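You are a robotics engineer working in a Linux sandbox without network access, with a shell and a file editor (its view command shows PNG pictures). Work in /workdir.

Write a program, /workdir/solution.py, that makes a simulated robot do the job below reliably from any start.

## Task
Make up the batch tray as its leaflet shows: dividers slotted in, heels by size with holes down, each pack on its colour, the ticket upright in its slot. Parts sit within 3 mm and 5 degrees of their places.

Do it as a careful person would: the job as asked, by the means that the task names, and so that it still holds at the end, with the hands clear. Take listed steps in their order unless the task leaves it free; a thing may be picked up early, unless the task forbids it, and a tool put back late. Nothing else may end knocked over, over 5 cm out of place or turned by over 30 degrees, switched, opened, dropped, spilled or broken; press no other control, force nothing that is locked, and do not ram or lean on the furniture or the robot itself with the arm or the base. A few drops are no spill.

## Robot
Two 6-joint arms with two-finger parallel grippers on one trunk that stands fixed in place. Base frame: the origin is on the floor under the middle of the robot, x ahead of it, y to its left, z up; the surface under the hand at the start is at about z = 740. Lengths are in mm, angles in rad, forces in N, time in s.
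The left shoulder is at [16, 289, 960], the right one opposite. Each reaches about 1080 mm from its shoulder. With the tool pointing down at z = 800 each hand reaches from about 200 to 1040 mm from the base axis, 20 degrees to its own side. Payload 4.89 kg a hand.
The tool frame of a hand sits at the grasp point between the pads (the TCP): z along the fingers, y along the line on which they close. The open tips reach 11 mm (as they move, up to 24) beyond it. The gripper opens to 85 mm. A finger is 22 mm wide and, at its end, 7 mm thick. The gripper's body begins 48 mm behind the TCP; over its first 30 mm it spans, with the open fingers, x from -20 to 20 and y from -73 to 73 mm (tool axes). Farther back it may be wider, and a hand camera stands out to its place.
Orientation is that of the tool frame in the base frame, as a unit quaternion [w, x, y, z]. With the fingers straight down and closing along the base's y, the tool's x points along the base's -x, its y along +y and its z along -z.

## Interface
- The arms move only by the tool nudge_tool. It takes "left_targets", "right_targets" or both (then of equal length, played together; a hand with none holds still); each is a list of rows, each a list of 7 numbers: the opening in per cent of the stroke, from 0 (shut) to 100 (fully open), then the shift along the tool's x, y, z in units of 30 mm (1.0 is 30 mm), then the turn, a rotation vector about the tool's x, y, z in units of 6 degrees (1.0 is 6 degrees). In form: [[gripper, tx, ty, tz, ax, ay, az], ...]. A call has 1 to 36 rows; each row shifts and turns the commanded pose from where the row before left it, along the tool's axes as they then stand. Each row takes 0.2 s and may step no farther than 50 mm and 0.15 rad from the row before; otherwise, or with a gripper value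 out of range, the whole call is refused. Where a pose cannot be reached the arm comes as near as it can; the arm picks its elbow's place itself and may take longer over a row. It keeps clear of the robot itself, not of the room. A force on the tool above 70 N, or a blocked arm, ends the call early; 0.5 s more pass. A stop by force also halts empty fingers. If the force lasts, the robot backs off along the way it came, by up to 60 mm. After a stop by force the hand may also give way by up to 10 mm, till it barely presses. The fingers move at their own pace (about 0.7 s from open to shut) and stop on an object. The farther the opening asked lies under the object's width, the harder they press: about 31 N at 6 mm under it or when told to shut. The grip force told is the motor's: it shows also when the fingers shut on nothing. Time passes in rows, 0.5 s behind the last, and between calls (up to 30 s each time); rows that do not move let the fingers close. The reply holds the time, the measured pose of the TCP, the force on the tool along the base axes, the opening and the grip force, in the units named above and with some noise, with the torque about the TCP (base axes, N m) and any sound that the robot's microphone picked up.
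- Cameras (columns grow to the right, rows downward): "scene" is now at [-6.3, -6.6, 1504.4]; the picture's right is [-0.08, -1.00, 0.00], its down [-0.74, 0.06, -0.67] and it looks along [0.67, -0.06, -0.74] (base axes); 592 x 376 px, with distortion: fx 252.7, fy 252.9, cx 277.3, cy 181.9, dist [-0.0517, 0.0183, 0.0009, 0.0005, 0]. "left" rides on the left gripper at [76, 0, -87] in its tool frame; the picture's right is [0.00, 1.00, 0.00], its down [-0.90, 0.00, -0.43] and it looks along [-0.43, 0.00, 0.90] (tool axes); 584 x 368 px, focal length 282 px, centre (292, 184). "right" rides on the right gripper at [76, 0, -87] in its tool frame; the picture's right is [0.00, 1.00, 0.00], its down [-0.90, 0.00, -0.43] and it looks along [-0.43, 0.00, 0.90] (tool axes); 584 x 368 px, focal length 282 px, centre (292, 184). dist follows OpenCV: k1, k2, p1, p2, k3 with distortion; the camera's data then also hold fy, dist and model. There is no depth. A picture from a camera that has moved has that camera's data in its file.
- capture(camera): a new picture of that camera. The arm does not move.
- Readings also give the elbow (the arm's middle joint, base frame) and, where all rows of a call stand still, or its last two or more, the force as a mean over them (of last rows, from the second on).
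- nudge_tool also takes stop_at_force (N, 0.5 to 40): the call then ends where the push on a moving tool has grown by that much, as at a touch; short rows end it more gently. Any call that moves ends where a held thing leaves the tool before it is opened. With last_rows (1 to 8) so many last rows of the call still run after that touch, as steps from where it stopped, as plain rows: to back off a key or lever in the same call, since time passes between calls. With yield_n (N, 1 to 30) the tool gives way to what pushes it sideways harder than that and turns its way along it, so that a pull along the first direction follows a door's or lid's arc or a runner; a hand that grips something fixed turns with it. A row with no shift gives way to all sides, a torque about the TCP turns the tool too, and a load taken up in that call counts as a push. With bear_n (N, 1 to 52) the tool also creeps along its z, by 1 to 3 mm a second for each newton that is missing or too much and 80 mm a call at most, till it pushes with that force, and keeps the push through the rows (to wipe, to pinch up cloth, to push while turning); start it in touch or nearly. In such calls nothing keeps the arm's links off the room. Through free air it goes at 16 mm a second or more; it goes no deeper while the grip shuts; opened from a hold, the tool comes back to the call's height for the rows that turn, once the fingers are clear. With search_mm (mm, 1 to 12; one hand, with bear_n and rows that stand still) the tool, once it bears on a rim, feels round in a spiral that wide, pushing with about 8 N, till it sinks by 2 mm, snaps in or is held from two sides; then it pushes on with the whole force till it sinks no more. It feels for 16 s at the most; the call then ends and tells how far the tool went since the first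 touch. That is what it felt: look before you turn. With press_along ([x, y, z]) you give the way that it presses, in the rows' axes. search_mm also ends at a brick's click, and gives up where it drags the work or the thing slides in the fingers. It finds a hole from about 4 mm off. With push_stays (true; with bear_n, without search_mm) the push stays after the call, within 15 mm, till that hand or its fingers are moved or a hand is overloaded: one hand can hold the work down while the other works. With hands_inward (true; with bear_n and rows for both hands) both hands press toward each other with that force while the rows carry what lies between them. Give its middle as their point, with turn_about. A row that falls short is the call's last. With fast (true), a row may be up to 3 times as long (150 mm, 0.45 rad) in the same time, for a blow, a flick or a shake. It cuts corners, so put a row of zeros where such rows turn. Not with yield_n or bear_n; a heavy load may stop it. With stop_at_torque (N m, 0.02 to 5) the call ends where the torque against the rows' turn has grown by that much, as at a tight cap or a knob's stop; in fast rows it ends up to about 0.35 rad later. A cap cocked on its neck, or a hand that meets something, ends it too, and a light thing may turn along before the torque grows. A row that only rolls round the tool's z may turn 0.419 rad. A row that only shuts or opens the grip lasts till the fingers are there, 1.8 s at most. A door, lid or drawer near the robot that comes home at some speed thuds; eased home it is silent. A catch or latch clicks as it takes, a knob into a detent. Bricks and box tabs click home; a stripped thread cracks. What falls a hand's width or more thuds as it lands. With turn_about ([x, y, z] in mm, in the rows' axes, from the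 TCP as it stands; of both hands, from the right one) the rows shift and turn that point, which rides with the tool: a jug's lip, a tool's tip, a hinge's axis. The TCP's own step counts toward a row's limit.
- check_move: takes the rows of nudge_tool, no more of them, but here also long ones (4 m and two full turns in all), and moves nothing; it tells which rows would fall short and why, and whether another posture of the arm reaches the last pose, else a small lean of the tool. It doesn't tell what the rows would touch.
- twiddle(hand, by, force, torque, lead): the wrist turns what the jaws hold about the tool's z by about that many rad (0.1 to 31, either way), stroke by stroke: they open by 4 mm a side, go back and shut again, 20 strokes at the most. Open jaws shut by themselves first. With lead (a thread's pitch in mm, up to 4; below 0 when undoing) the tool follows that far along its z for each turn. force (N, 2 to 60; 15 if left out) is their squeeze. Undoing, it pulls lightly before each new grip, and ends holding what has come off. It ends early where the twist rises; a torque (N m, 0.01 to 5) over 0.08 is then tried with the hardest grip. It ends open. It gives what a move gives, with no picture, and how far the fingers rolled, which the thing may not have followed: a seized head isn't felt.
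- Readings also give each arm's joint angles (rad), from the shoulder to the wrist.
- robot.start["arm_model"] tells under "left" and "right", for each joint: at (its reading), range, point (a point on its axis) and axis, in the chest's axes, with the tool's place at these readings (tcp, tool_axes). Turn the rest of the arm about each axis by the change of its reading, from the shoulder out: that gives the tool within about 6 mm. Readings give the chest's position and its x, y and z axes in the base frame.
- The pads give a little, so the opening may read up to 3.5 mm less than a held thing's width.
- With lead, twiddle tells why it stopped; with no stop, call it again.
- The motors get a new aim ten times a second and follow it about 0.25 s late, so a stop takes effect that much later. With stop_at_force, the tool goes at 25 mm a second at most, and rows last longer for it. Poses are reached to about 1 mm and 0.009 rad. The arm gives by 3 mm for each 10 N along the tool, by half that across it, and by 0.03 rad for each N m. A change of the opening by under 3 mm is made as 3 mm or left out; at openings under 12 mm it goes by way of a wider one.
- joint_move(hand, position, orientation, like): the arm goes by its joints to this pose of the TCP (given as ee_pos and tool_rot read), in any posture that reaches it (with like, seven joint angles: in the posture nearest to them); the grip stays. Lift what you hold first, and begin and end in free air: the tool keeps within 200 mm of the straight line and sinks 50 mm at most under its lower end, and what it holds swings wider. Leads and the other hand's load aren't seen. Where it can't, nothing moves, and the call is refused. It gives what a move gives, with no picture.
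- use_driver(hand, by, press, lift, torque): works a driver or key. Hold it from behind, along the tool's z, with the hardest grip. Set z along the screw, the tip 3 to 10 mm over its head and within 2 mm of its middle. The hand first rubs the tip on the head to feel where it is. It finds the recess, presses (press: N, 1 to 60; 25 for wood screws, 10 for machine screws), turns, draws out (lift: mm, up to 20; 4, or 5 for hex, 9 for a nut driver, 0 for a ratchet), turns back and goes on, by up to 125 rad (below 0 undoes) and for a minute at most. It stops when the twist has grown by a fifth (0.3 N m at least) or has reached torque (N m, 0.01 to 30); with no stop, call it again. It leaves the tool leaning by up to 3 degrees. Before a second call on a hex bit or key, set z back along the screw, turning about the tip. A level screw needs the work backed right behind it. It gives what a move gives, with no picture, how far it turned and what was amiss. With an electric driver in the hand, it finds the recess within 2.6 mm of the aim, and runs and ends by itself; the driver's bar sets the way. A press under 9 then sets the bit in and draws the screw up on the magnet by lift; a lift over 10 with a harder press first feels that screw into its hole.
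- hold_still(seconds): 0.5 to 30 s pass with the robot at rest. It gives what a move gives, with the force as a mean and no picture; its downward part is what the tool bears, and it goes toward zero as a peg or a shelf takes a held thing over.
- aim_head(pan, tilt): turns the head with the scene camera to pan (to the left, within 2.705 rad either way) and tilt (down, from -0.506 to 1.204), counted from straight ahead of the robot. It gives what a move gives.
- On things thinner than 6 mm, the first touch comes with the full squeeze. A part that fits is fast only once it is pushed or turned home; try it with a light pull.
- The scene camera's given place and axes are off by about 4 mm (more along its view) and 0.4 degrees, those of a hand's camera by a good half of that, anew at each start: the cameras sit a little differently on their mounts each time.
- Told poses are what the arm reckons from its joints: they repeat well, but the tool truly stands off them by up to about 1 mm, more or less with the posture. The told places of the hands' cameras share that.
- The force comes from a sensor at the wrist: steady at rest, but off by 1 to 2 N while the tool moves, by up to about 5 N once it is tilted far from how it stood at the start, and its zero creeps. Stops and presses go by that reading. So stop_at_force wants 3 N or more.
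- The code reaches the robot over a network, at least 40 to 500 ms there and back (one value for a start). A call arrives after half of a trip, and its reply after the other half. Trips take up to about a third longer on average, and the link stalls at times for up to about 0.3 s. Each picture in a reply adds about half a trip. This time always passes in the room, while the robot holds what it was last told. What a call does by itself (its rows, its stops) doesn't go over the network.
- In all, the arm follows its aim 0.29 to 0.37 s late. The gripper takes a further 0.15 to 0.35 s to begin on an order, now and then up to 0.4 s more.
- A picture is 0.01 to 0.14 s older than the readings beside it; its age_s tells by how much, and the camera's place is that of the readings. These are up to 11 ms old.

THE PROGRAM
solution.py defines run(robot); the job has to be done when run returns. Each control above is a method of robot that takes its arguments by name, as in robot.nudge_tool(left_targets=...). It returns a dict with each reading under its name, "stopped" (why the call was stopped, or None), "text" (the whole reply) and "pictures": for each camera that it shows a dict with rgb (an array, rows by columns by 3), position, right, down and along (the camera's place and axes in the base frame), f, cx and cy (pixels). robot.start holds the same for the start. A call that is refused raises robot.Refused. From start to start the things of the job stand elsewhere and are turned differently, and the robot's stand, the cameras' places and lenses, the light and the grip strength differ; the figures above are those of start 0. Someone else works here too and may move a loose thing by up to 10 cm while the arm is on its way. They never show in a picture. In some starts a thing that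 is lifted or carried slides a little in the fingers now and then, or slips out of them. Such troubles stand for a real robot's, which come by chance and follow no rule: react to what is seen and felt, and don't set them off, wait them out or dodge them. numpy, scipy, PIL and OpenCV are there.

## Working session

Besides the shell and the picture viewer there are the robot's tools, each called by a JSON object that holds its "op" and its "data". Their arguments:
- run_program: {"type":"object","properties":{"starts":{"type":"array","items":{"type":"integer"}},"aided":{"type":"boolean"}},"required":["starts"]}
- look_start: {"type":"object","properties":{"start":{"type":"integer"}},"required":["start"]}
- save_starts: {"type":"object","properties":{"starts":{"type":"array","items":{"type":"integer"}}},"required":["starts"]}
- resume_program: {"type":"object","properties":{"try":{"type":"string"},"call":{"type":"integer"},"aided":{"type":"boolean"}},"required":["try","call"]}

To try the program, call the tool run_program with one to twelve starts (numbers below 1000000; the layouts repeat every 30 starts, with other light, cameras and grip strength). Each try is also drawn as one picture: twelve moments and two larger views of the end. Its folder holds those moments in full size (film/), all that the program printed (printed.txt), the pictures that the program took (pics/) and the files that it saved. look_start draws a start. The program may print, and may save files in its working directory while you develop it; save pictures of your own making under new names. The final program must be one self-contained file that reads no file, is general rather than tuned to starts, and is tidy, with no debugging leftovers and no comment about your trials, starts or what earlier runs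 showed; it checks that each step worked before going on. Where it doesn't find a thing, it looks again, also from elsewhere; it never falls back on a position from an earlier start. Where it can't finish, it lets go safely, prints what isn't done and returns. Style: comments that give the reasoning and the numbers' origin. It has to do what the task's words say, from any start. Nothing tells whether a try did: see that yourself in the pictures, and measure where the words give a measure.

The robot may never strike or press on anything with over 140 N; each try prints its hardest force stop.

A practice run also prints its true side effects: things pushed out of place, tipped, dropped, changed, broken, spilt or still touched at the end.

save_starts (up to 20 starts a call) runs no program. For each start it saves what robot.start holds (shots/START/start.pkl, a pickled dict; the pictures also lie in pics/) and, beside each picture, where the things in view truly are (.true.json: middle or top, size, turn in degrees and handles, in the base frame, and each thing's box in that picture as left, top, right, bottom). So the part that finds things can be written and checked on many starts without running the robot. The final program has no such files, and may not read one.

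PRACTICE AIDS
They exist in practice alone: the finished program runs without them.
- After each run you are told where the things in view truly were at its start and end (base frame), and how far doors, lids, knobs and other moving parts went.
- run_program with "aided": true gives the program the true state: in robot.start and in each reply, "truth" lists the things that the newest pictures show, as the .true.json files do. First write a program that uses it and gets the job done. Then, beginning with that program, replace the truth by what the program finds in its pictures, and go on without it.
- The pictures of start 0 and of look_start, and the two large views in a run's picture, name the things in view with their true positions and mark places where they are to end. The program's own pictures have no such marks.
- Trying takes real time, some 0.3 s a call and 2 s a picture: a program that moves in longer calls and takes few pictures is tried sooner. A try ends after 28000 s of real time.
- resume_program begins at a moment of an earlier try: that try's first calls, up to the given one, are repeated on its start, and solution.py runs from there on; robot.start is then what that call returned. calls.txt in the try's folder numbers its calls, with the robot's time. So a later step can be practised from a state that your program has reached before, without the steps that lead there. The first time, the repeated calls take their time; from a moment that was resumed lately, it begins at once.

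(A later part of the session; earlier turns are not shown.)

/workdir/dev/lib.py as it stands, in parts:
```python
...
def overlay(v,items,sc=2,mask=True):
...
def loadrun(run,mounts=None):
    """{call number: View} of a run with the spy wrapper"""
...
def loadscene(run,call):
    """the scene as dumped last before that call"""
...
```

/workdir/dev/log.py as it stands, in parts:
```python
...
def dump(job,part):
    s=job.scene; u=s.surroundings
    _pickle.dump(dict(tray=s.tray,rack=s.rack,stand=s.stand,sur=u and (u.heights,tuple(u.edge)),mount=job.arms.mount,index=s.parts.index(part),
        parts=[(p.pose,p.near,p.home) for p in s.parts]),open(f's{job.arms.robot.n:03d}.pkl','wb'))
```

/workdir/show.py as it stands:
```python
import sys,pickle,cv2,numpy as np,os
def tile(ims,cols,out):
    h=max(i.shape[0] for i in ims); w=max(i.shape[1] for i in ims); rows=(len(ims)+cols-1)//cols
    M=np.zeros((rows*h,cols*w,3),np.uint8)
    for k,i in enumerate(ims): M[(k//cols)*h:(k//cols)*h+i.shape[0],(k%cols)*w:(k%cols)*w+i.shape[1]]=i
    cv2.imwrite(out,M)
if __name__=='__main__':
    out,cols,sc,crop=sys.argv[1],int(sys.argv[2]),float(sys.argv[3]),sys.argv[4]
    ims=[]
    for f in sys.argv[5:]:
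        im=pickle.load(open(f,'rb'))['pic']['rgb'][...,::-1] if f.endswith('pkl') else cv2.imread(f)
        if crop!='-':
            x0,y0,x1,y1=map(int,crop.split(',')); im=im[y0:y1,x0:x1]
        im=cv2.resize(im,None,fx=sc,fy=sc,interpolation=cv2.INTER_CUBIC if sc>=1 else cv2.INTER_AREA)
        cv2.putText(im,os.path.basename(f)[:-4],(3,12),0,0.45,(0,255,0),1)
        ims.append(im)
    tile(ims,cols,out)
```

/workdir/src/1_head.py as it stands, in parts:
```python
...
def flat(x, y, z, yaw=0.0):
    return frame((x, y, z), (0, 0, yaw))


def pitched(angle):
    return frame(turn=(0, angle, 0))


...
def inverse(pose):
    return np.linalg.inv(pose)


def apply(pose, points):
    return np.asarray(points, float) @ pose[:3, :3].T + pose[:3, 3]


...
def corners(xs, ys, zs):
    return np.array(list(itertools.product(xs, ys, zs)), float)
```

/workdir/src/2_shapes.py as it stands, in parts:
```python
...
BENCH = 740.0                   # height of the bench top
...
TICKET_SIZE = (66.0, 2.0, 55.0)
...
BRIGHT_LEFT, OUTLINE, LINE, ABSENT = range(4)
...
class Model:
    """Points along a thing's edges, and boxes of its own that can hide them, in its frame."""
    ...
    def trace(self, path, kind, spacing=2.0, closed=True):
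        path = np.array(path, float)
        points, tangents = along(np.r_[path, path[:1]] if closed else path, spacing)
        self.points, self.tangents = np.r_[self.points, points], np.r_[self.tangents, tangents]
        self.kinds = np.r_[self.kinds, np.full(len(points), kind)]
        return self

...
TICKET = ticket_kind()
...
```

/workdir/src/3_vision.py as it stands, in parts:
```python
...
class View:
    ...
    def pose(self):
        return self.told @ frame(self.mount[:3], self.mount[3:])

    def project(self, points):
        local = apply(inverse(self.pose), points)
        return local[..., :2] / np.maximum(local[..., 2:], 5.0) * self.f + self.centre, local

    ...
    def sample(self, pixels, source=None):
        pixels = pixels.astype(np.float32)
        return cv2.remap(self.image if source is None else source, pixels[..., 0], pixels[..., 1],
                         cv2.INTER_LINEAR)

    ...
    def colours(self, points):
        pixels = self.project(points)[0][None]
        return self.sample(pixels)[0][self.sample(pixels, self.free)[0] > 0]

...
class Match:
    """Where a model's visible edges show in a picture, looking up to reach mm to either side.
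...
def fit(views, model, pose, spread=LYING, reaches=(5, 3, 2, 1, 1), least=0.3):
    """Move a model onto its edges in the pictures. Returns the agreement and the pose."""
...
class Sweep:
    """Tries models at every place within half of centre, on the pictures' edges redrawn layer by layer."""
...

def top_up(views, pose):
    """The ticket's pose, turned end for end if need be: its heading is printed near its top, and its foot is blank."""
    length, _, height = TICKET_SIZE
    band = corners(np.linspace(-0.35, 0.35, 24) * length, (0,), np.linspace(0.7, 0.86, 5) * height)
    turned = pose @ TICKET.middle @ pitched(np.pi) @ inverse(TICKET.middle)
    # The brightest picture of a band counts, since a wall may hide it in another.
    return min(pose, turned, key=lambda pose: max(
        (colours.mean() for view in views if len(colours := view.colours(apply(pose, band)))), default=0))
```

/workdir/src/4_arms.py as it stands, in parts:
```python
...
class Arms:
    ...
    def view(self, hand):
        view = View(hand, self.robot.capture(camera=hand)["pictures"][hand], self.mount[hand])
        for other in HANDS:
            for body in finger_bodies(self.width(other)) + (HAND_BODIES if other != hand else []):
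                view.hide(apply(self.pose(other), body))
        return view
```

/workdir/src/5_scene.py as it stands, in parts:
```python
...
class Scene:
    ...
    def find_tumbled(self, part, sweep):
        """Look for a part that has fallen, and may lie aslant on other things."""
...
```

```bash
cd /workdir && sed -n 300,561p src/7_job.py; cat dev/log.py dev/drop.py dev/s.sh
```

```text
            raise Trouble(f"the {part.kind} met something on its way")

    def hand_over(self, part, relay):
        arms, first, second = self.arms, relay.hand, relay.onward
        self.carry(part, first, relay.grasp, relay.goal @ relay.grasp.hold)
        tool = arms.pose(first) @ inverse(relay.grasp.hold) @ second.grasp.hold
        arms.opening[second.hand] = 30.0
        self.travel(second.hand, tool @ frame((0, 0, -100)))
        arms.move(second.hand, tool @ frame((0, 0, -30)))
        met = self.feel(second.hand, tool) > 3
        log('  relay', met, showd(tool, arms.pose(second.hand)))  #DEV
        if met or not arms.shut_on(second.hand, second.grasp.width):
            arms.grip(second.hand, 30.0)
            self.withdraw(second.hand)
            raise Trouble(f"the {part.kind} could not be handed over")
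        arms.let_go(first, 12.0)
        self.withdraw(first)
        self.park(first)

    # ---- putting it down

    def slot_in(self, hand, kind, hold, seat):
        """Bring a plate part way into its slot. Returns its seat as corrected by touch, or None if it does not go in.

        It has about a millimetre of play along itself. So one end goes in first, short of its wall, and
        is pushed up to it; the other end then swings down about the place where it touches.
        """
        arms, half, depth = self.arms, kind.half_length, BENCH + RIM - seat[2, 3]
        # A divider's end must stay between its ribs. Its other end stays over the rim even if it has swung in the fingers.
        short, inside, rise = (6.0, 9.0, 14.0) if kind is TICKET else (2.2, 16.0, 30.0)
        slope = rise / (2 * half)

        def tilted(way, back, inside, slope):
            end = frame((way * (half - back), 0, depth), (0, way * slope, 0))
            return seat @ end @ frame((-way * half, 0, -inside)) @ hold

        way = min((1, -1), key=lambda way: Posture(hand, tilted(way, short, -12, slope)).stretch)
        arms.move(hand, tilted(way, short, -12, slope), step=6.0, turn=0.03)
        left = self.feel(hand, tilted(way, short, inside, slope))
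        log('  end in', round(left, 1), arms.reading[hand + '_ft_force'])  #DEV
        # The ticket's slot is a funnel, where it may rub; on the rim it would have stopped the whole way short.
        if left > (inside - 2 if kind is TICKET else 4):
            return None
        inside -= left if left > 2 else 0
        arms.move(hand, tilted(way, -short, inside, slope), step=0.6, stop_at_force=3)
        wall = way * offset(tilted(way, 0, inside, slope) @ inverse(hold), arms.aim[hand] @ inverse(hold))[0]
        log('  at wall', bool(arms.reading['stopped']), round(wall, 1), arms.reading[hand + '_ft_force'])  #DEV
        seat = seat @ frame((way * (wall - (2.0 if kind is TICKET else 0.7)), 0, 0))
        arms.move(hand, tilted(way, 0, inside, 0), step=1.5, turn=0.015, stop_at_force=8)
        log('  level', bool(arms.reading['stopped']), arms.reading[hand + '_ft_force'], arms.reading[hand + '_ft_torque'])  #DEV
        return seat

    def lower(self, part, plan):
        """Carry a held part to its goal and down. Returns its pose, or None if it does not get there."""
        arms, scene, hand, grasp, kind = self.arms, self.scene, plan.hand, plan.grasp, part.kind
        goal = plan.goal
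        self.carry(part, hand, grasp, raised(goal, BENCH + RIM + clearance(kind) - goal[2, 3]) @ grasp.hold)
        if scene.over_tray(goal):
            place, view = inverse(scene.tray) @ goal, arms.view(hand)
            view.hide(apply(arms.pose(hand) @ inverse(grasp.hold), kind.body), margin=8)
            log('  held', true_error(arms, kind, arms.pose(hand) @ inverse(grasp.hold)))  #DEV
            if not self.follow_tray([view]):
                return None
            goal = scene.tray @ place
        tool = goal @ grasp.hold
        if kind.faces and any(within(scene.tray @ place, goal, NEAR_ENOUGH) for place in PLACES[kind]):
            seat = self.slot_in(hand, kind, grasp.hold, goal)
            tool = None if seat is None else seat @ grasp.hold
        else:
            arms.move(hand, raised(tool, arms.aim[hand][2, 3] - tool[2, 3]), step=10.0)
        if tool is None:
            arrived = False
        elif kind.family in ("heel", "pack"):
            fall = Planner(scene, part).fall(grasp, tool)
            # A heel that falls the last few millimetres lands a fifth of that toward its heavy back.
            drift = goal[:3, 0] * fall / 5 * (kind.family == "heel")
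            left = self.feel(hand, frame(-drift) @ raised(tool, fall))
            log('  down: fall', round(fall, 1), 'left', round(left, 1))  #DEV
            arrived = left + fall < 13      # it may have sunk in the fingers, but on a divider it would stop 22 mm up
        else:
            left = self.feel(hand, raised(tool, -8), force=6, slow=12) - 8      # it may have slid up in the fingers
            log('  seated', round(left, 1), arms.reading[hand + '_ft_force'])  #DEV
            # A divider may catch part way down. The ticket may have sunk in the fingers, but outside its slot it would stop 16 mm up.
            arrived = left < (10 if kind is TICKET else 2.5) or not scene.over_tray(goal)
        if arrived:
            return goal
        arms.move(hand, raised(arms.aim[hand], RIM), step=6.0)
        return None

    def deliver(self, part, plan):
        """Put a held part down. One that does not go in has slid in the fingers: it is put aside to be gripped anew."""
        pose = first = self.lower(part, plan)
        if pose is None:
            aside = [(0, part.home)] if part.home is not None else []
            aside += [(20 + distance(place, plan.goal) / 50, place) for place in self.scene.resting_places(part)
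                      if not (self.tray_lost and self.scene.over_tray(place))]
            plan = Planner(self.scene, part).onward(plan.hand, plan.grasp, aside)
            pose = self.lower(part, plan) if plan else None
            if pose is None:
                raise Trouble(f"the {part.kind} could not be put down")
            print(f"The {part.kind} did not go in and is put aside.")
        self.arms.let_go(plan.hand, RELEASE if part.kind.family in ("heel", "pack") else 14.0)
        self.withdraw(plan.hand)
        if first is None:
            part.lose((pose @ part.kind.middle)[:3, 3])
        else:
            self.check(part, plan.hand, pose)

    def drag(self, part, plan, place):
        """Slide a part under the finger tips, which press on it with 4 N."""
        arms, hand = self.arms, plan.hand
        tool = self.hover_over(part, plan)
        self.approach(hand, tool, plan.grasp.width)
        arms.move(hand, raised(tool, 14))
        left = self.feel(hand, raised(tool, -4), force=3.0)
        start = arms.aim[hand]
        end = self.scene.tray @ place @ inverse(part.pose) @ start
        arms.move(hand, start, start, end, end, step=2.0, turn=0.03, bear_n=4)
        log('  slide: left', round(left, 1), showd(end, arms.pose(hand)), arms.reading[hand + '_ft_force'])  #DEV
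        arms.move(hand, raised(arms.aim[hand], 10), step=4.0)

    def shift(self, part, plan, place):
        """Slide a pack between the fingers: first at its present height, so that an end comes off a divider."""
        arms, hand, middle = self.arms, plan.hand, part.kind.middle
        pose, goal = self.seize(part, plan), self.scene.tray @ place
        now, then = (pose @ middle)[:3, 3], (goal @ middle)[:3, 3]
        over = flat(*then[:2], now[2] + 1, yaw_of(goal) - yaw_of(pose)) @ frame(-now) @ pose
        arms.move(hand, raised(arms.aim[hand], 1), over @ plan.grasp.hold, step=2.0, turn=0.03, stop_at_force=10)
        left = self.feel(hand, goal @ plan.grasp.hold)
        log('  slide: left', round(left, 1), arms.reading[hand + '_ft_force'])  #DEV
        arms.let_go(hand, RELEASE)

    def slide(self, part, plan):
        place, part.slides = inverse(self.scene.tray) @ plan.goal, part.slides + 1
        (self.shift if part.kind.family == "pack" else self.drag)(part, plan, place)
        self.withdraw(plan.hand)
        self.check(part, plan.hand, self.scene.tray @ place)

    # ---- the steps

    def advance(self, part, places):
        """Do whatever brings a part nearer to one of its places."""
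        kind, planner = part.kind, Planner(self.scene, part)
        dump(self, part)  #DEV
        goals = [(0, self.scene.tray @ place) for place in places]
        goal = goals[0][1]
        log(f'{kind} t={self.arms.reading["clock"]} at', show(part.pose), 'off', showd(goal, part.pose))  #DEV
        in_its_cell = distance(part.pose, goal) < 25 and abs(wrap(yaw_of(part.pose) - yaw_of(goal))) < 50 * DEG
        slides = kind.family == "pack" or kind.family == "heel" and is_level(part.pose)
        slide = planner.slide(goal) if slides and in_its_cell else None
        # A slide is the gentler correction; where three have not done it, the part is lifted out again.
        if slide and part.slides < 3:
            return self.slide(part, slide)
        plan = planner.move(goals)
        if not plan or plan.price > 30:
            stopovers = [(price + 10, place) for price, place in planner.stopovers(goals)]
            options = [plan, planner.move(stopovers)]
            if kind.family == "divider" and kind.model(part.pose) is not kind.upright:
                options.append(planner.relay(goals + [(20, part.home)] + stopovers))
            plan = min(filter(None, options), key=lambda plan: plan.price, default=None)
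        if not plan:
            slide = slide or (None if kind.faces else planner.make_room())
            if slide:
                log('  make room', showd(part.pose, slide.goal))  #DEV
                return self.slide(part, slide)
            part.lose((part.pose @ kind.middle)[:3, 3])
            raise Trouble(f"there is no way to take the {kind}")
        log(f'  plan {type(plan).__name__} {plan.hand} price {plan.price:.1f} grasp {plan.grasp.price:.1f} to', show(inverse(self.scene.tray) @ plan.goal)[[0, 1, 2, 5]])  #DEV
        self.take(part, plan)
        if isinstance(plan, Relay):
            self.hand_over(part, plan)
            plan = plan.onward
        self.deliver(part, plan)

    def set_down(self, hand):
        """After trouble: lower whatever a hand still holds until it touches, and let go. Returns where."""
        if self.arms.load[hand]:
            with contextlib.suppress(Dropped):
                self.feel(hand, raised(self.arms.aim[hand], BENCH - self.arms.aim[hand][2, 3]))
            point = self.arms.pose(hand)[:3, 3]
            self.arms.let_go(hand, 8.0)
            self.withdraw(hand)
            return point
        return None

    def in_place(self, part, places, limits):
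        return part.pose is not None and any(within(self.scene.tray @ place, part.pose, limits) for place in places)

    def bring(self, part, places):
        """Work at a part until it is seen in one of places, which are given in the tray's frame."""
        for attempt in range(MOST_TRIES + 1):
            if self.tray_lost:
                self.find_tray()
            if part.pose is None:
                self.find(part)
            if self.in_place(part, places, NEAR_ENOUGH if attempt < 4 else STILL_GOOD):
                log('  DONE', part.kind, showd(self.scene.tray @ places[0], part.pose)[[0, 1, 5]])  #DEV
                return
            if attempt < MOST_TRIES:
                try:
                    self.advance(part, places)
                except Trouble as trouble:
                    print(f"Trying again, as {trouble}.")
                    log('TROUBLE', trouble)  #DEV
                    for point in [getattr(trouble, "point", None)] + [self.set_down(hand) for hand in HANDS]:
                        if point is not None:
                            part.lose(point)
        raise Trouble(f"the {part.kind} would not go into its place")

    def steps(self):
        """The leaflet's order: each part with its places. A plate that is the same at both ends has two."""
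        steps = []
        for kind, places in PLACES.items():
            parts = [part for part in self.scene.parts if part.kind is kind]
            if kind.family == "heel":       # either heel of a pair may go into either cell
                def price(part, place):
                    plan = Planner(self.scene, part).move([(0, self.scene.tray @ place)])
                    return plan.price if plan else 100
                parts = min(parts, parts[::-1], key=lambda parts: sum(map(price, parts, places)))
            share = len(places) // len(parts)
            steps += [(part, places[share * index:share * (index + 1)]) for index, part in enumerate(parts)]
        return steps

    def work(self):
        self.set_up()
        steps = self.steps()
        self.undone = list(steps)
        for _ in range(3):
            while self.undone:
                self.bring(*self.undone[0])
                self.undone.pop(0)
            self.inspect()
            self.undone = [step for step in steps if not self.in_place(*step, STILL_GOOD)]
            log('FINAL', [str(part.kind) for part, _ in self.undone], np.array([min(np.linalg.norm(offset(self.scene.tray @ place, part.pose)[:3]) for place in places) for part, places in steps if part.pose is not None]).round(1))  #DEV
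            if not self.undone:
                return
        raise Trouble("the last inspection keeps finding parts out of place")

    def clear_hands(self):
        for hand in HANDS:
            with contextlib.suppress(Trouble):
                self.set_down(hand)
            with contextlib.suppress(Trouble):
                self.park(hand)


def within(place, pose, limits):
    miss = offset(place, pose)
    return np.linalg.norm(miss[:3]) < limits[0] and np.linalg.norm(miss[3:]) < limits[1]


def run(robot):
    job = Job(robot)
    try:
        job.work()
        print("The tray is made up, and every part was seen in its place.")
    except Trouble as trouble:
        undone = "everything" if job.undone is None else ", ".join(str(part.kind) for part, _ in job.undone)
        print(f"Stopped, as {trouble}. Not done: {undone or 'the last inspection'}.")
        log('FAILED', trouble)  #DEV
    job.clear_hands()
    log('END', job.arms.reading['clock'])  #DEV

# ---- development wrapper (not part of the solution)
import pickle as _pickle
np.set_printoptions(suppress=True, precision=2, linewidth=200)
def show(F): return np.r_[F[:3,3],np.degrees(Rotation.from_matrix(F[:3,:3]).as_rotvec())]
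def showd(a,b): return offset(a,b)/[1,1,1,DEG,DEG,DEG]
_LOG=open('log.txt','w')
def log(*a): print(*a,file=_LOG,flush=True)
class _Spy:
    def __init__(s,r): s.r=r; s.start=r.start; s.Refused=r.Refused; s.n=0; s.last=r.start; s.truth=r.start.get('truth')
    def __getattr__(s,name):
        def call(**k):
            out=getattr(s.r,name)(**k); s.n+=1; s.truth=out.get('truth',s.truth)
            if name=='capture':
                h=k['camera']; log(f'  #{s.n} picture {h}')
                _pickle.dump(dict(pic={a:b for a,b in out['pictures'][h].items() if a!='rgb'},hand=h,truth=out.get('truth'),read={a:b for a,b in s.last.items() if a!='pictures'}),open(f'p{s.n:03d}.pkl','wb'))
            elif 'clock' in out:
                s.last=out
                if out['stopped'] or 'heard' in out['text'] or 'sound' in out['text']: log(f'  #{s.n} t={out["clock"]} stopped:',out['stopped'],[l for l in out['text'].split('\n') if 'heard' in l or 'sound' in l])
            return out
        return call
def true_error(arms,kind,pose):
    T=arms.robot.truth
    if not T: return ''
    c=pose@frame((0,0,kind.height/2))
    L=[t for t in T if all(w in t['name'] for w in str(kind).split()) and 'stand' not in t['name']]
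    if not L: return 'TRUE unseen'
    t=min(L,key=lambda t:np.linalg.norm(c[:3,3]-t['centre']))
    d=c[:3,:3].T@(t['centre']-c[:3,3])
    return 'TRUE-est %s yaw %.1f tilt %s'%(np.round(d,1),wrap(t['yaw']*DEG-yaw_of(c))/DEG,t['tilt'])
_run=run
def run(robot): _run(_Spy(robot))
def dump(job,part):
    s=job.scene; u=s.surroundings
    _pickle.dump(dict(tray=s.tray,rack=s.rack,stand=s.stand,sur=u and (u.heights,tuple(u.edge)),mount=job.arms.mount,index=s.parts.index(part),
        parts=[(p.pose,p.near,p.home) for p in s.parts]),open(f's{job.arms.robot.n:03d}.pkl','wb'))

# ---- emulated drops (development only)
DROP={'ticket':1}      # family -> how many times
ONLY=('ticket',)
LOOK_ONLY=True
_carry=Job.carry; _count=collections.Counter(); _sab=[None]
def _dropping(self,part,hand,grasp,end):
    f=part.kind.family
    if _count[id(part)]<DROP.get(f,0):
        _count[id(part)]+=1
        _sab[0]=ROWS_AT[int(abs(self.scene.tray[0,3]*1000+self.arms.reading['clock']*10))%len(ROWS_AT)]
    return _carry(self,part,hand,grasp,end)
ROWS_AT=(0,1,1,2,2,3)
Job.carry=_dropping
_get=_Spy.__getattr__
def _getattr(s,name):
    call=_get(s,name)
    if name!='nudge_tool' or _sab[0] is None: return call
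    def sab(**k):
        n=_sab[0]; _sab[0]=None; log('  EMULATED DROP at row',n)
        for key in k:
            if key.endswith('targets'): k[key]=[[r[0]+(22 if i>=n else 0)]+r[1:] for i,r in enumerate(k[key][:n+3])]
        return call(**k)
    return sab
_Spy.__getattr__=_getattr
_steps=Job.steps
Job.steps=lambda self:[s for s in _steps(self) if s[0].kind.family in ONLY]
if LOOK_ONLY:
    _find=Job.find
    def _look(self,part):
        if not _count[id(part)]: return _find(self,part)
        dump(self,part); self.look_round(np.r_[part.near[:2],BENCH+20],260+0.7*part.kind.half_length,0)
        log('TRUTH',[(t['name'],t['centre'],t['yaw'],t['tilt']) for t in self.arms.robot.truth or [] if 'ticket' in t['name']])
        raise Trouble('looked')
    Job.find=_look
#!/bin/bash
# summary without the plain one-shot successes
python3 /workdir/dev/sum.py $1 | cut -c1-${2:-240} | awk '!/^(long|short|large|medium|small|red|white|grey|ticket).*:( P-[lr] [0-9.]+\/[0-9.]+)( fall[0-9.]+ left[0-9.]+)?( \|  slide)? OK/' | grep -v '^ *$' | grep -v '>>END'
```

```bash
cd /workdir && cat t22.py && cat dev/lib.py && cat t16.py && ls runs | tail -30 && ls runs/019_start127 | head -30
```

```text
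exec(open('dev/lib.py').read())
ims=[]
for r in sorted(glob.glob('runs/019*')):
    sc,part,mounts=loadscene(r,999); V=list(loadrun(r,mounts).values())[:12]
    slope,start=sc.surroundings.edge
    line=Model().trace([(0,-500,0),(0,500,0)],OUTLINE,5,closed=False)
    p0=flat(start,0,BENCH,-np.arctan(slope))
    s,p=fit(V[:6],line,p0,spread=(10,0,0,0,0,.01),reaches=(8,6,4,3,2,1))
    per=[fit([v],line,p,spread=(10,0,0,0,0,0),reaches=(3,2,1),least=.1) for v in V]
    print(r[-3:],'start %.1f slope %.3f'%(start,slope),'fit %.2f'%s,showd(p0,p)[[0,5]],'tray-edge %.0f'%(sc.tray[0,3]-p[0,3]),' '.join('%.1f(%.0f)'%(showd(p,q)[0],v.pose[0,3]-p[0,3]) for (sc_,q),v in zip(per,V) if sc_>.3))
    if len(ims)<4: ims.append(overlay(V[5 if len(ims)%2 else 3],[(line,p)],sc=1.3))
cv2.imwrite('v/a.png',np.vstack([np.hstack(ims[:2]),np.hstack(ims[2:])]))
import glob,pickle,sys,os,time,json
for _f in sorted(glob.glob('/workdir/src/[0-9]*.py')): exec(compile(open(_f).read(),_f,'exec'))
sys.path.insert(0,'/workdir')
from show import tile
np.set_printoptions(suppress=True,precision=2,linewidth=200)
def toolpose(read,h):
    q=read[h+'_tool_rot']; return frame(read[h+'_ee_pos'],Rotation.from_quat([q[1],q[2],q[3],q[0]]).as_rotvec())
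def loadview(f,mounts):
    d=pickle.load(open(f,'rb')); h=d['hand']; v=View(h,d['pic'],mounts[h]); v.hand=h; v.read=d['read']; v.rgb=d['pic']['rgb']; v.name=os.path.basename(f)
    for k in HANDS:
        T=toolpose(d['read'],k)
        for b in finger_bodies(d['read'][k+'_gripper_width'])+(HAND_BODIES if k!=h else []): v.hide(apply(T,b))
    return v
def overlay(v,items,sc=2,mask=True):
    im=cv2.resize(np.ascontiguousarray(v.rgb[...,::-1]),None,fx=sc,fy=sc,interpolation=cv2.INTER_CUBIC)
    if mask:
        cs,_=cv2.findContours(cv2.resize(v.free,None,fx=sc,fy=sc,interpolation=0),cv2.RETR_LIST,cv2.CHAIN_APPROX_SIMPLE); cv2.drawContours(im,cs,-1,(255,128,0),1)
    for model,pose in items:
        m=Match(v,model,pose,2.5)
        found,clear,scale,keep=m.off,m.clear,m.scale,m.seen
        uv=v.project(apply(pose,model.points[keep]))[0]
        for p,f,c,s in zip(uv,found,clear,scale):
            ok=c>.3 and abs(f)<max(.8,.8*s)
            cv2.circle(im,tuple(int(x) for x in np.round(((p+.5)*sc-.5)*8)),7,(0,200,0) if ok else (255,0,255),-1,cv2.LINE_AA,3)
    cv2.putText(im,v.name,(3,12),0,.45,(0,255,0),1)
    return im
def show(F): return np.r_[F[:3,3],np.degrees(Rotation.from_matrix(F[:3,:3]).as_rotvec())]

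def truth_pose(t):
    F=flat(*t['centre'][:2],BENCH,t['yaw']*DEG)
    return F@frame((0,-7,0)) if 'tray' in t['name'] else F

def loadrun(run,mounts=None):
    """{call number: View} of a run with the spy wrapper"""
    ps=sorted(glob.glob(run+'/p[0-9]*.pkl'),key=lambda f:int(os.path.basename(f)[1:-4]))
    out={}
    js=[(f,json.load(open(f))) for f in sorted(glob.glob(run+'/pics/*.json'),key=lambda f:int(os.path.basename(f).split('_')[0])) if 'true' not in f and not os.path.basename(f).startswith('000_')]
    k=0
    for f in ps:
        d=pickle.load(open(f,'rb')); h=d['hand']
        while not (js[k][0].endswith(h+'.json') and np.allclose(js[k][1].get('position',js[k][1].get('pos')),d['pic']['position'],atol=0.2)): k+=1
        d['pic']['rgb']=cv2.imread(js[k][0][:-5]+'.png')[...,::-1]; png=js[k][0][:-5]+'.png'; k+=1
        v=View(h,d['pic'],np.zeros(6) if mounts is None else mounts[h]); v.read=d['read']; v.rgb=d['pic']['rgb']; v.name=os.path.basename(f); v.truth=d['truth']; v.png=png
        v.tool={k_:toolpose(d['read'],k_) for k_ in HANDS}
        for k_ in HANDS:
            for b in finger_bodies(d['read'][k_+'_gripper_width'])+(HAND_BODIES if k_!=h else []): v.hide(apply(v.tool[k_],b))
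        out[int(os.path.basename(f)[1:-4])]=v
    return out
def showd(a,b): return offset(a,b)/[1,1,1,DEG,DEG,DEG]

def loadscene(run,call):
    """the scene as dumped last before that call"""
    f=max((f for f in glob.glob(run+'/s[0-9]*.pkl') if int(f.split('/s')[-1][:-4])<=call),key=lambda f:int(f.split('/s')[-1][:-4]))
    d=pickle.load(open(f,'rb')); s=Scene(d['tray']); s.rack,s.stand=d['rack'],d['stand']
    if d['sur']:
        s.surroundings=u=Surroundings.__new__(Surroundings); u.cell=4; u.heights,u.edge=d['sur']
    for p,(pose,near,home) in zip(s.parts,d['parts']): p.pose,p.near,p.home=pose,near,home
    return s,s.parts[d['index']],d['mount']
exec(open('dev/lib.py').read())
ims=[]
for r in sorted(glob.glob('runs/019*')):
    sc,part,mounts=loadscene(r,999); views=list(loadrun(r,mounts).values())[-3:]
    t=[t for v in views for t in v.truth if t['name']=='yellow batch ticket'][0]
    sw=Sweep(views,part.near[:2],130,78); t0=time.time()
    su,pu=sc.find_upright(part,sw)
    s,p=sc.find_tumbled(part,sw)
    print(r[-3:],'upright %.2f tumbled %.2f'%(su,s),((p@TICKET.middle)[:3,3]-t['centre'],'tilt %.1f true'%np.degrees(np.arccos(p[2,2])),t['tilt'],'top dir %.0f'%np.degrees(np.arctan2(p[1,2],p[0,2])),t['yaw']) if s else None,'%.0fs'%(time.time()-t0))
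016_start113
016_start114
016_start115
017_start101
017_start108
017_start110
017_start115
017_start116
017_start117
017_start118
017_start119
017_start120
017_start121
017_start122
017_start123
018_start120
019_start120
019_start124
019_start125
019_start126
019_start127
019_start128
019_start129
019_start130
019_start131
019_start132
019_start133
019_start134
020_start122
021_start122
cal.pickle
calls.txt
film
film.png
log.txt
p002.pkl
p003.pkl
p005.pkl
p006.pkl
p008.pkl
p009.pkl
p012.pkl
p014.pkl
p016.pkl
p019.pkl
p021.pkl
p023.pkl
p025.pkl
p032.pkl
p034.pkl
p036.pkl
pics
printed.txt
s023.pkl
s030.pkl
solution.py
```

```bash
cd /workdir && cat > t23.py <<'E'
exec(open('dev/lib.py').read())
ims=[]
for r in ['runs/019_start127','runs/019_start125']:
    sc,part,mounts=loadscene(r,999); V=list(loadrun(r,mounts).values())
    slope,start=sc.surroundings.edge
    line=Model().trace([(0,-500,0),(0,500,0)],OUTLINE,5,closed=False)
    p0=flat(start,0,BENCH,-np.arctan(slope))
    s,p=fit(V[:6],line,p0,spread=(10,0,0,0,0,.01),reaches=(8,6,4,3,2,1))
    print(s,start,slope,[Match(v,line,p,2.5).seen.sum() for v in V[:12]])
    ims.append([overlay(V[k],[(line,p)],sc=1.0) for k in (1,3,5)])
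cv2.imwrite('v/a.png',np.vstack([np.hstack(r) for r in ims]))
E
python3 t23.py; python3 t22.py | cut -c1-200; python3 t23.py >/dev/null
```

```text
0.05644829781093181 410.0 0.0 [np.int64(0), np.int64(0), np.int64(52), np.int64(52), np.int64(105), np.int64(103), np.int64(55), np.int64(0), np.int64(57), np.int64(56), np.int64(0), np.int64(55)]
0.7369212758277869 450.0 0.0 [np.int64(0), np.int64(0), np.int64(52), np.int64(51), np.int64(107), np.int64(107), np.int64(61), np.int64(0), np.int64(54), np.int64(60), np.int64(0), np.int64(56)]
120 start 450.0 slope 0.000 fit 0.86 [ 0.46 -0.03] tray-edge 194 0.5(391) 0.1(391) -0.2(120) 0.1(121) 0.9(180) 0.9(190) 0.0(181) 1.3(190)
124 start 450.0 slope 0.000 fit 0.70 [1.16 0.03] tray-edge 198 0.1(390) 0.2(390) 0.2(116) -0.3(119) 0.0(186) -0.5(195) 0.3(183) 0.4(196)
125 start 450.0 slope 0.000 fit 0.74 [0.95 0.02] tray-edge 190 0.1(389) -0.0(388) -0.2(119) 0.0(121) 0.4(171) 0.4(185) 0.7(172) 1.6(182)
126 start 594.0 slope 0.000 fit 0.93 [ 6.44 -0.03] tray-edge 174 -0.1(240) 0.3(241) 0.2(-32) -0.2(-31) 0.4(160) -0.2(171) 0.5(160) 1.1(172)
127 start 410.0 slope 0.000 fit 0.06 [1.22 0.02] tray-edge 171 
128 start 550.0 slope 0.000 fit 0.95 [ 1.81 -0.03] tray-edge 184 0.4(286) 0.7(289) -0.1(18) -0.3(21) 0.8(168) 0.7(180) 0.6(167) 0.1(183)
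129 start 550.0 slope 0.000 fit 0.89 [0.16 0.11] tray-edge 199 -0.4(292) 1.1(287) 0.3(22) -0.3(19) 1.6(185) 0.9(201) -0.0(189) 0.4(198)
130 start 498.0 slope 0.000 fit 0.61 [2.44 0.05] tray-edge 199 -0.3(338) -0.2(340) 1.3(71) -0.0(69) 0.4(183) -0.0(194) 0.2(181) 0.3(198)
131 start 450.0 slope 0.000 fit 0.63 [1.29 0.05] tray-edge 185 0.0(388) 0.1(386) 0.1(119) -0.1(122) 0.2(167) -0.7(184) 0.4(167) 0.9(182)
132 start 502.0 slope 0.000 fit 0.86 [-0.82  0.02] tray-edge 183 -0.6(337) -0.1(339) 0.7(69) -0.3(70) 0.0(166) -0.4(178) 0.9(164) 0.9(179)
133 start 450.0 slope 0.000 fit 0.89 [1.55 0.06] tray-edge 175 0.2(389) 0.2(385) 0.0(117) -0.2(117) -0.0(155) -1.1(175) -0.0(160) 0.3(170)
134 start 450.0 slope 0.000 fit 0.80 [ 0.1  -0.03] tray-edge 181 0.1(388) -0.2(390) -0.2(118) 0.5(122) 1.4(164) 2.2(176) 0.3(163) 1.2(179)
```

View /workdir/v/a.png

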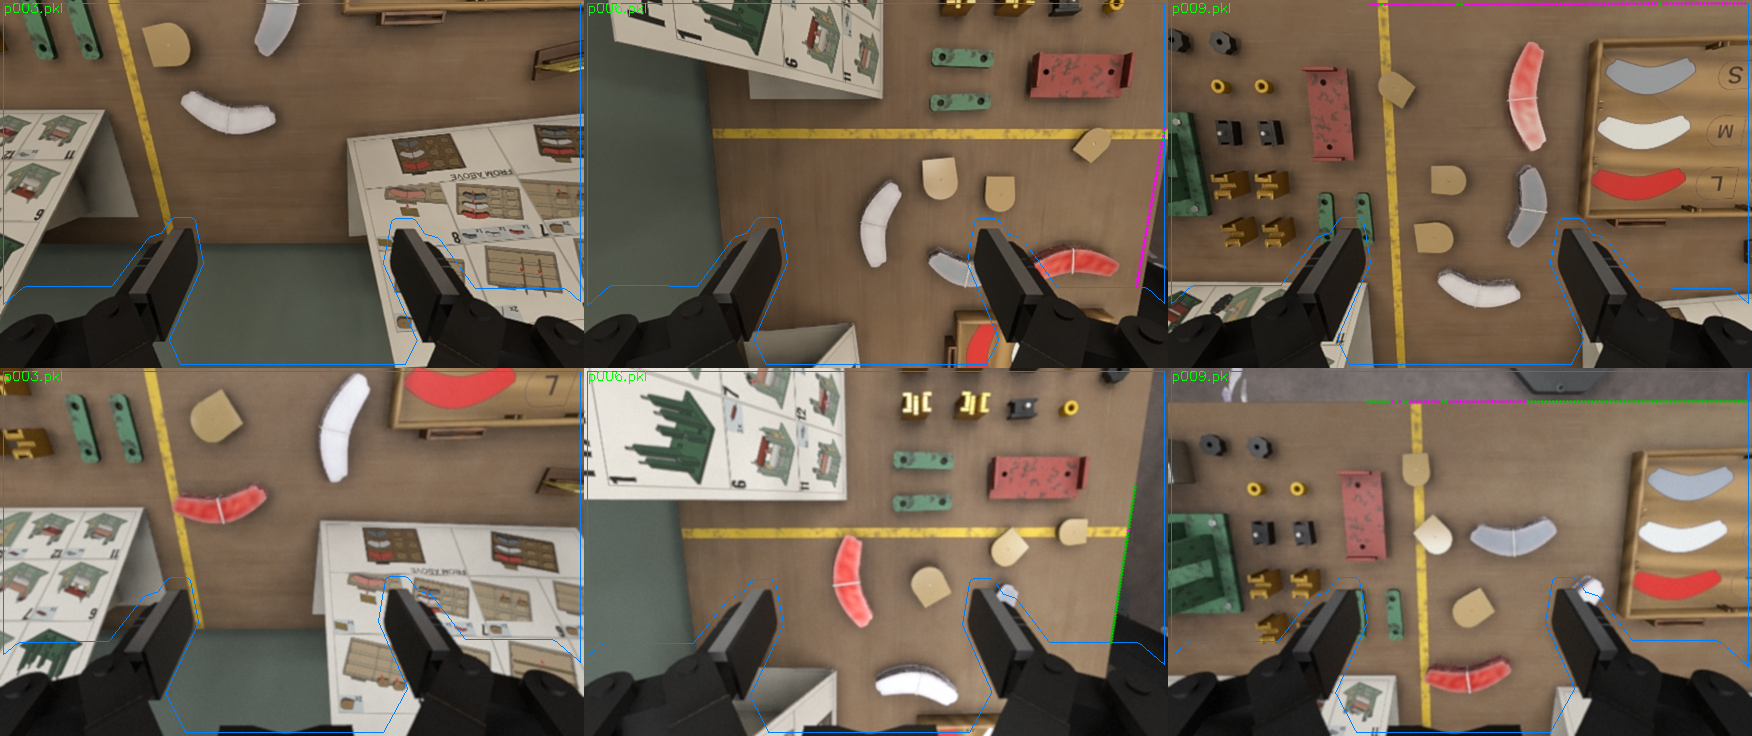

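```bash
cd /workdir && cp -r src /workdir/dev/src_ctx6 && python3 - <<'E'
import re
p='src/3_vision.py'; s=open(p).read()
i=s.index('def top_up(')
s=s[:i]+'''def top_up(views, pose):
    """The ticket's pose, turned end for end if need be: its heading is printed near its top, and its foot is blank."""
    length, _, height = TICKET_SIZE
    band = corners(np.linspace(-0.35, 0.35, 30) * length, (0,), np.linspace(0.7, 0.86, 5) * height)

    def lettering(pose):
        """The plainest picture of the band counts, since a wall's edge may cross it in another."""
        seen = [view.colours(apply(pose, band)) for view in views]
        return min((np.abs(np.diff(colours.reshape(30, -1), axis=0)).mean() for colours in seen if len(colours) == len(band)),
                   default=0)

    return max(pose, pose @ TICKET.middle @ pitched(np.pi) @ inverse(TICKET.middle), key=lettering)
'''
open(p,'w').write(s)
E
cat > t16.py <<'E'
exec(open('dev/lib.py').read())
ims=[];res={}
for r in sorted(glob.glob('runs/019*')):
    sc,part,mounts=loadscene(r,999); views=list(loadrun(r,mounts).values())[-3:]
    t=[t for v in views for t in v.truth if t['name']=='yellow batch ticket'][0]
    sw=Sweep(views,part.near[:2],130,78); t0=time.time()
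    s,p=sc.find_tumbled(part,sw); res[r]=p
    print(r[-3:],'tumbled %.2f'%(s),((p@TICKET.middle)[:3,3]-t['centre'],'tilt %.1f true'%np.degrees(np.arccos(p[2,2])),t['tilt'],'top dir %.0f'%np.degrees(np.arctan2(p[1,2],p[0,2])),t['yaw'],'z range',np.round([apply(p,TICKET.body)[:,2].min()-BENCH,apply(p,TICKET.body)[:,2].max()-BENCH],1)) if s else None,'%.0fs'%(time.time()-t0))
    X,Z=np.meshgrid(np.linspace(-42,42,140),np.linspace(64,-9,122)); G=np.stack([X,0*X,Z],-1)
    col=[]
    for v in views:
        side=np.sign(apply(inverse(p),v.pose[:3,3])[1])
        col.append(v.sample(v.project(apply(p,G*(-side,1,1)))[0])[...,::-1].astype(np.uint8))
    im=np.vstack(col).copy(); cv2.putText(im,r[-3:],(2,10),0,.4,(0,255,0),1); ims.append(im)
cv2.imwrite('v/a.png',np.hstack(ims)); pickle.dump(res,open('v/drops.pkl','wb'))
E
python3 t16.py
```

```text
120 tumbled 0.99 (array([-0.41, -0.79,  0.85]), 'tilt 84.2 true', 83, 'top dir 177', -93.0, 'z range', array([22.5, 31.2])) 1s
124 tumbled 0.95 (array([-0.2 ,  0.38,  0.33]), 'tilt 68.5 true', 67, 'top dir -157', -69.0, 'z range', array([ 7.7, 33.2])) 1s
125 tumbled 0.90 (array([ 0.28,  0.57, -0.09]), 'tilt 90.5 true', 90, 'top dir -175', -85.0, 'z range', array([-0.7,  2.6])) 1s
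126 tumbled 0.92 (array([-0.33,  0.25,  0.72]), 'tilt 19.4 true', 18, 'top dir 165', -110.0, 'z range', array([15.7, 69.8])) 1s
127 tumbled 0.95 (array([ 0.92, -0.08,  0.6 ]), 'tilt 0.1 true', 0, 'top dir 37', -78.0, 'z range', array([ 8.1, 63.1])) 1s
128 tumbled 0.85 (array([-0.29, -0.52,  0.03]), 'tilt 63.9 true', 61, 'top dir -162', -75.0, 'z range', array([ 6. , 38.4])) 1s
129 tumbled 0.81 (array([ 1.48, -0.48,  2.24]), 'tilt 90.2 true', 99, 'top dir 180', -90.0, 'z range', array([6. , 8.5])) 1s
130 tumbled 0.87 (array([ 0.17, -0.36,  0.47]), 'tilt 88.9 true', 90, 'top dir -180', -90.0, 'z range', array([-0.7,  3.7])) 1s
131 tumbled 0.99 (array([ 0.15, -0.09, -0.4 ]), 'tilt 63.2 true', 62, 'top dir -164', -74.0, 'z range', array([ 0.3, 26.9])) 1s
132 tumbled 0.88 (array([0.68, 1.09, 0.72]), 'tilt 0.5 true', 0, 'top dir -97', -86.0, 'z range', array([ 8. , 63.5])) 1s
133 tumbled 0.92 (array([-0.35,  0.22,  0.09]), 'tilt 90.4 true', 90, 'top dir -170', -80.0, 'z range', array([-0.4,  2.6])) 1s
134 tumbled 1.00 (array([-0.07,  0.24,  0.08]), 'tilt 98.8 true', 98, 'top dir -162', -72.0, 'z range', array([-0.1, 10.3])) 1s
```

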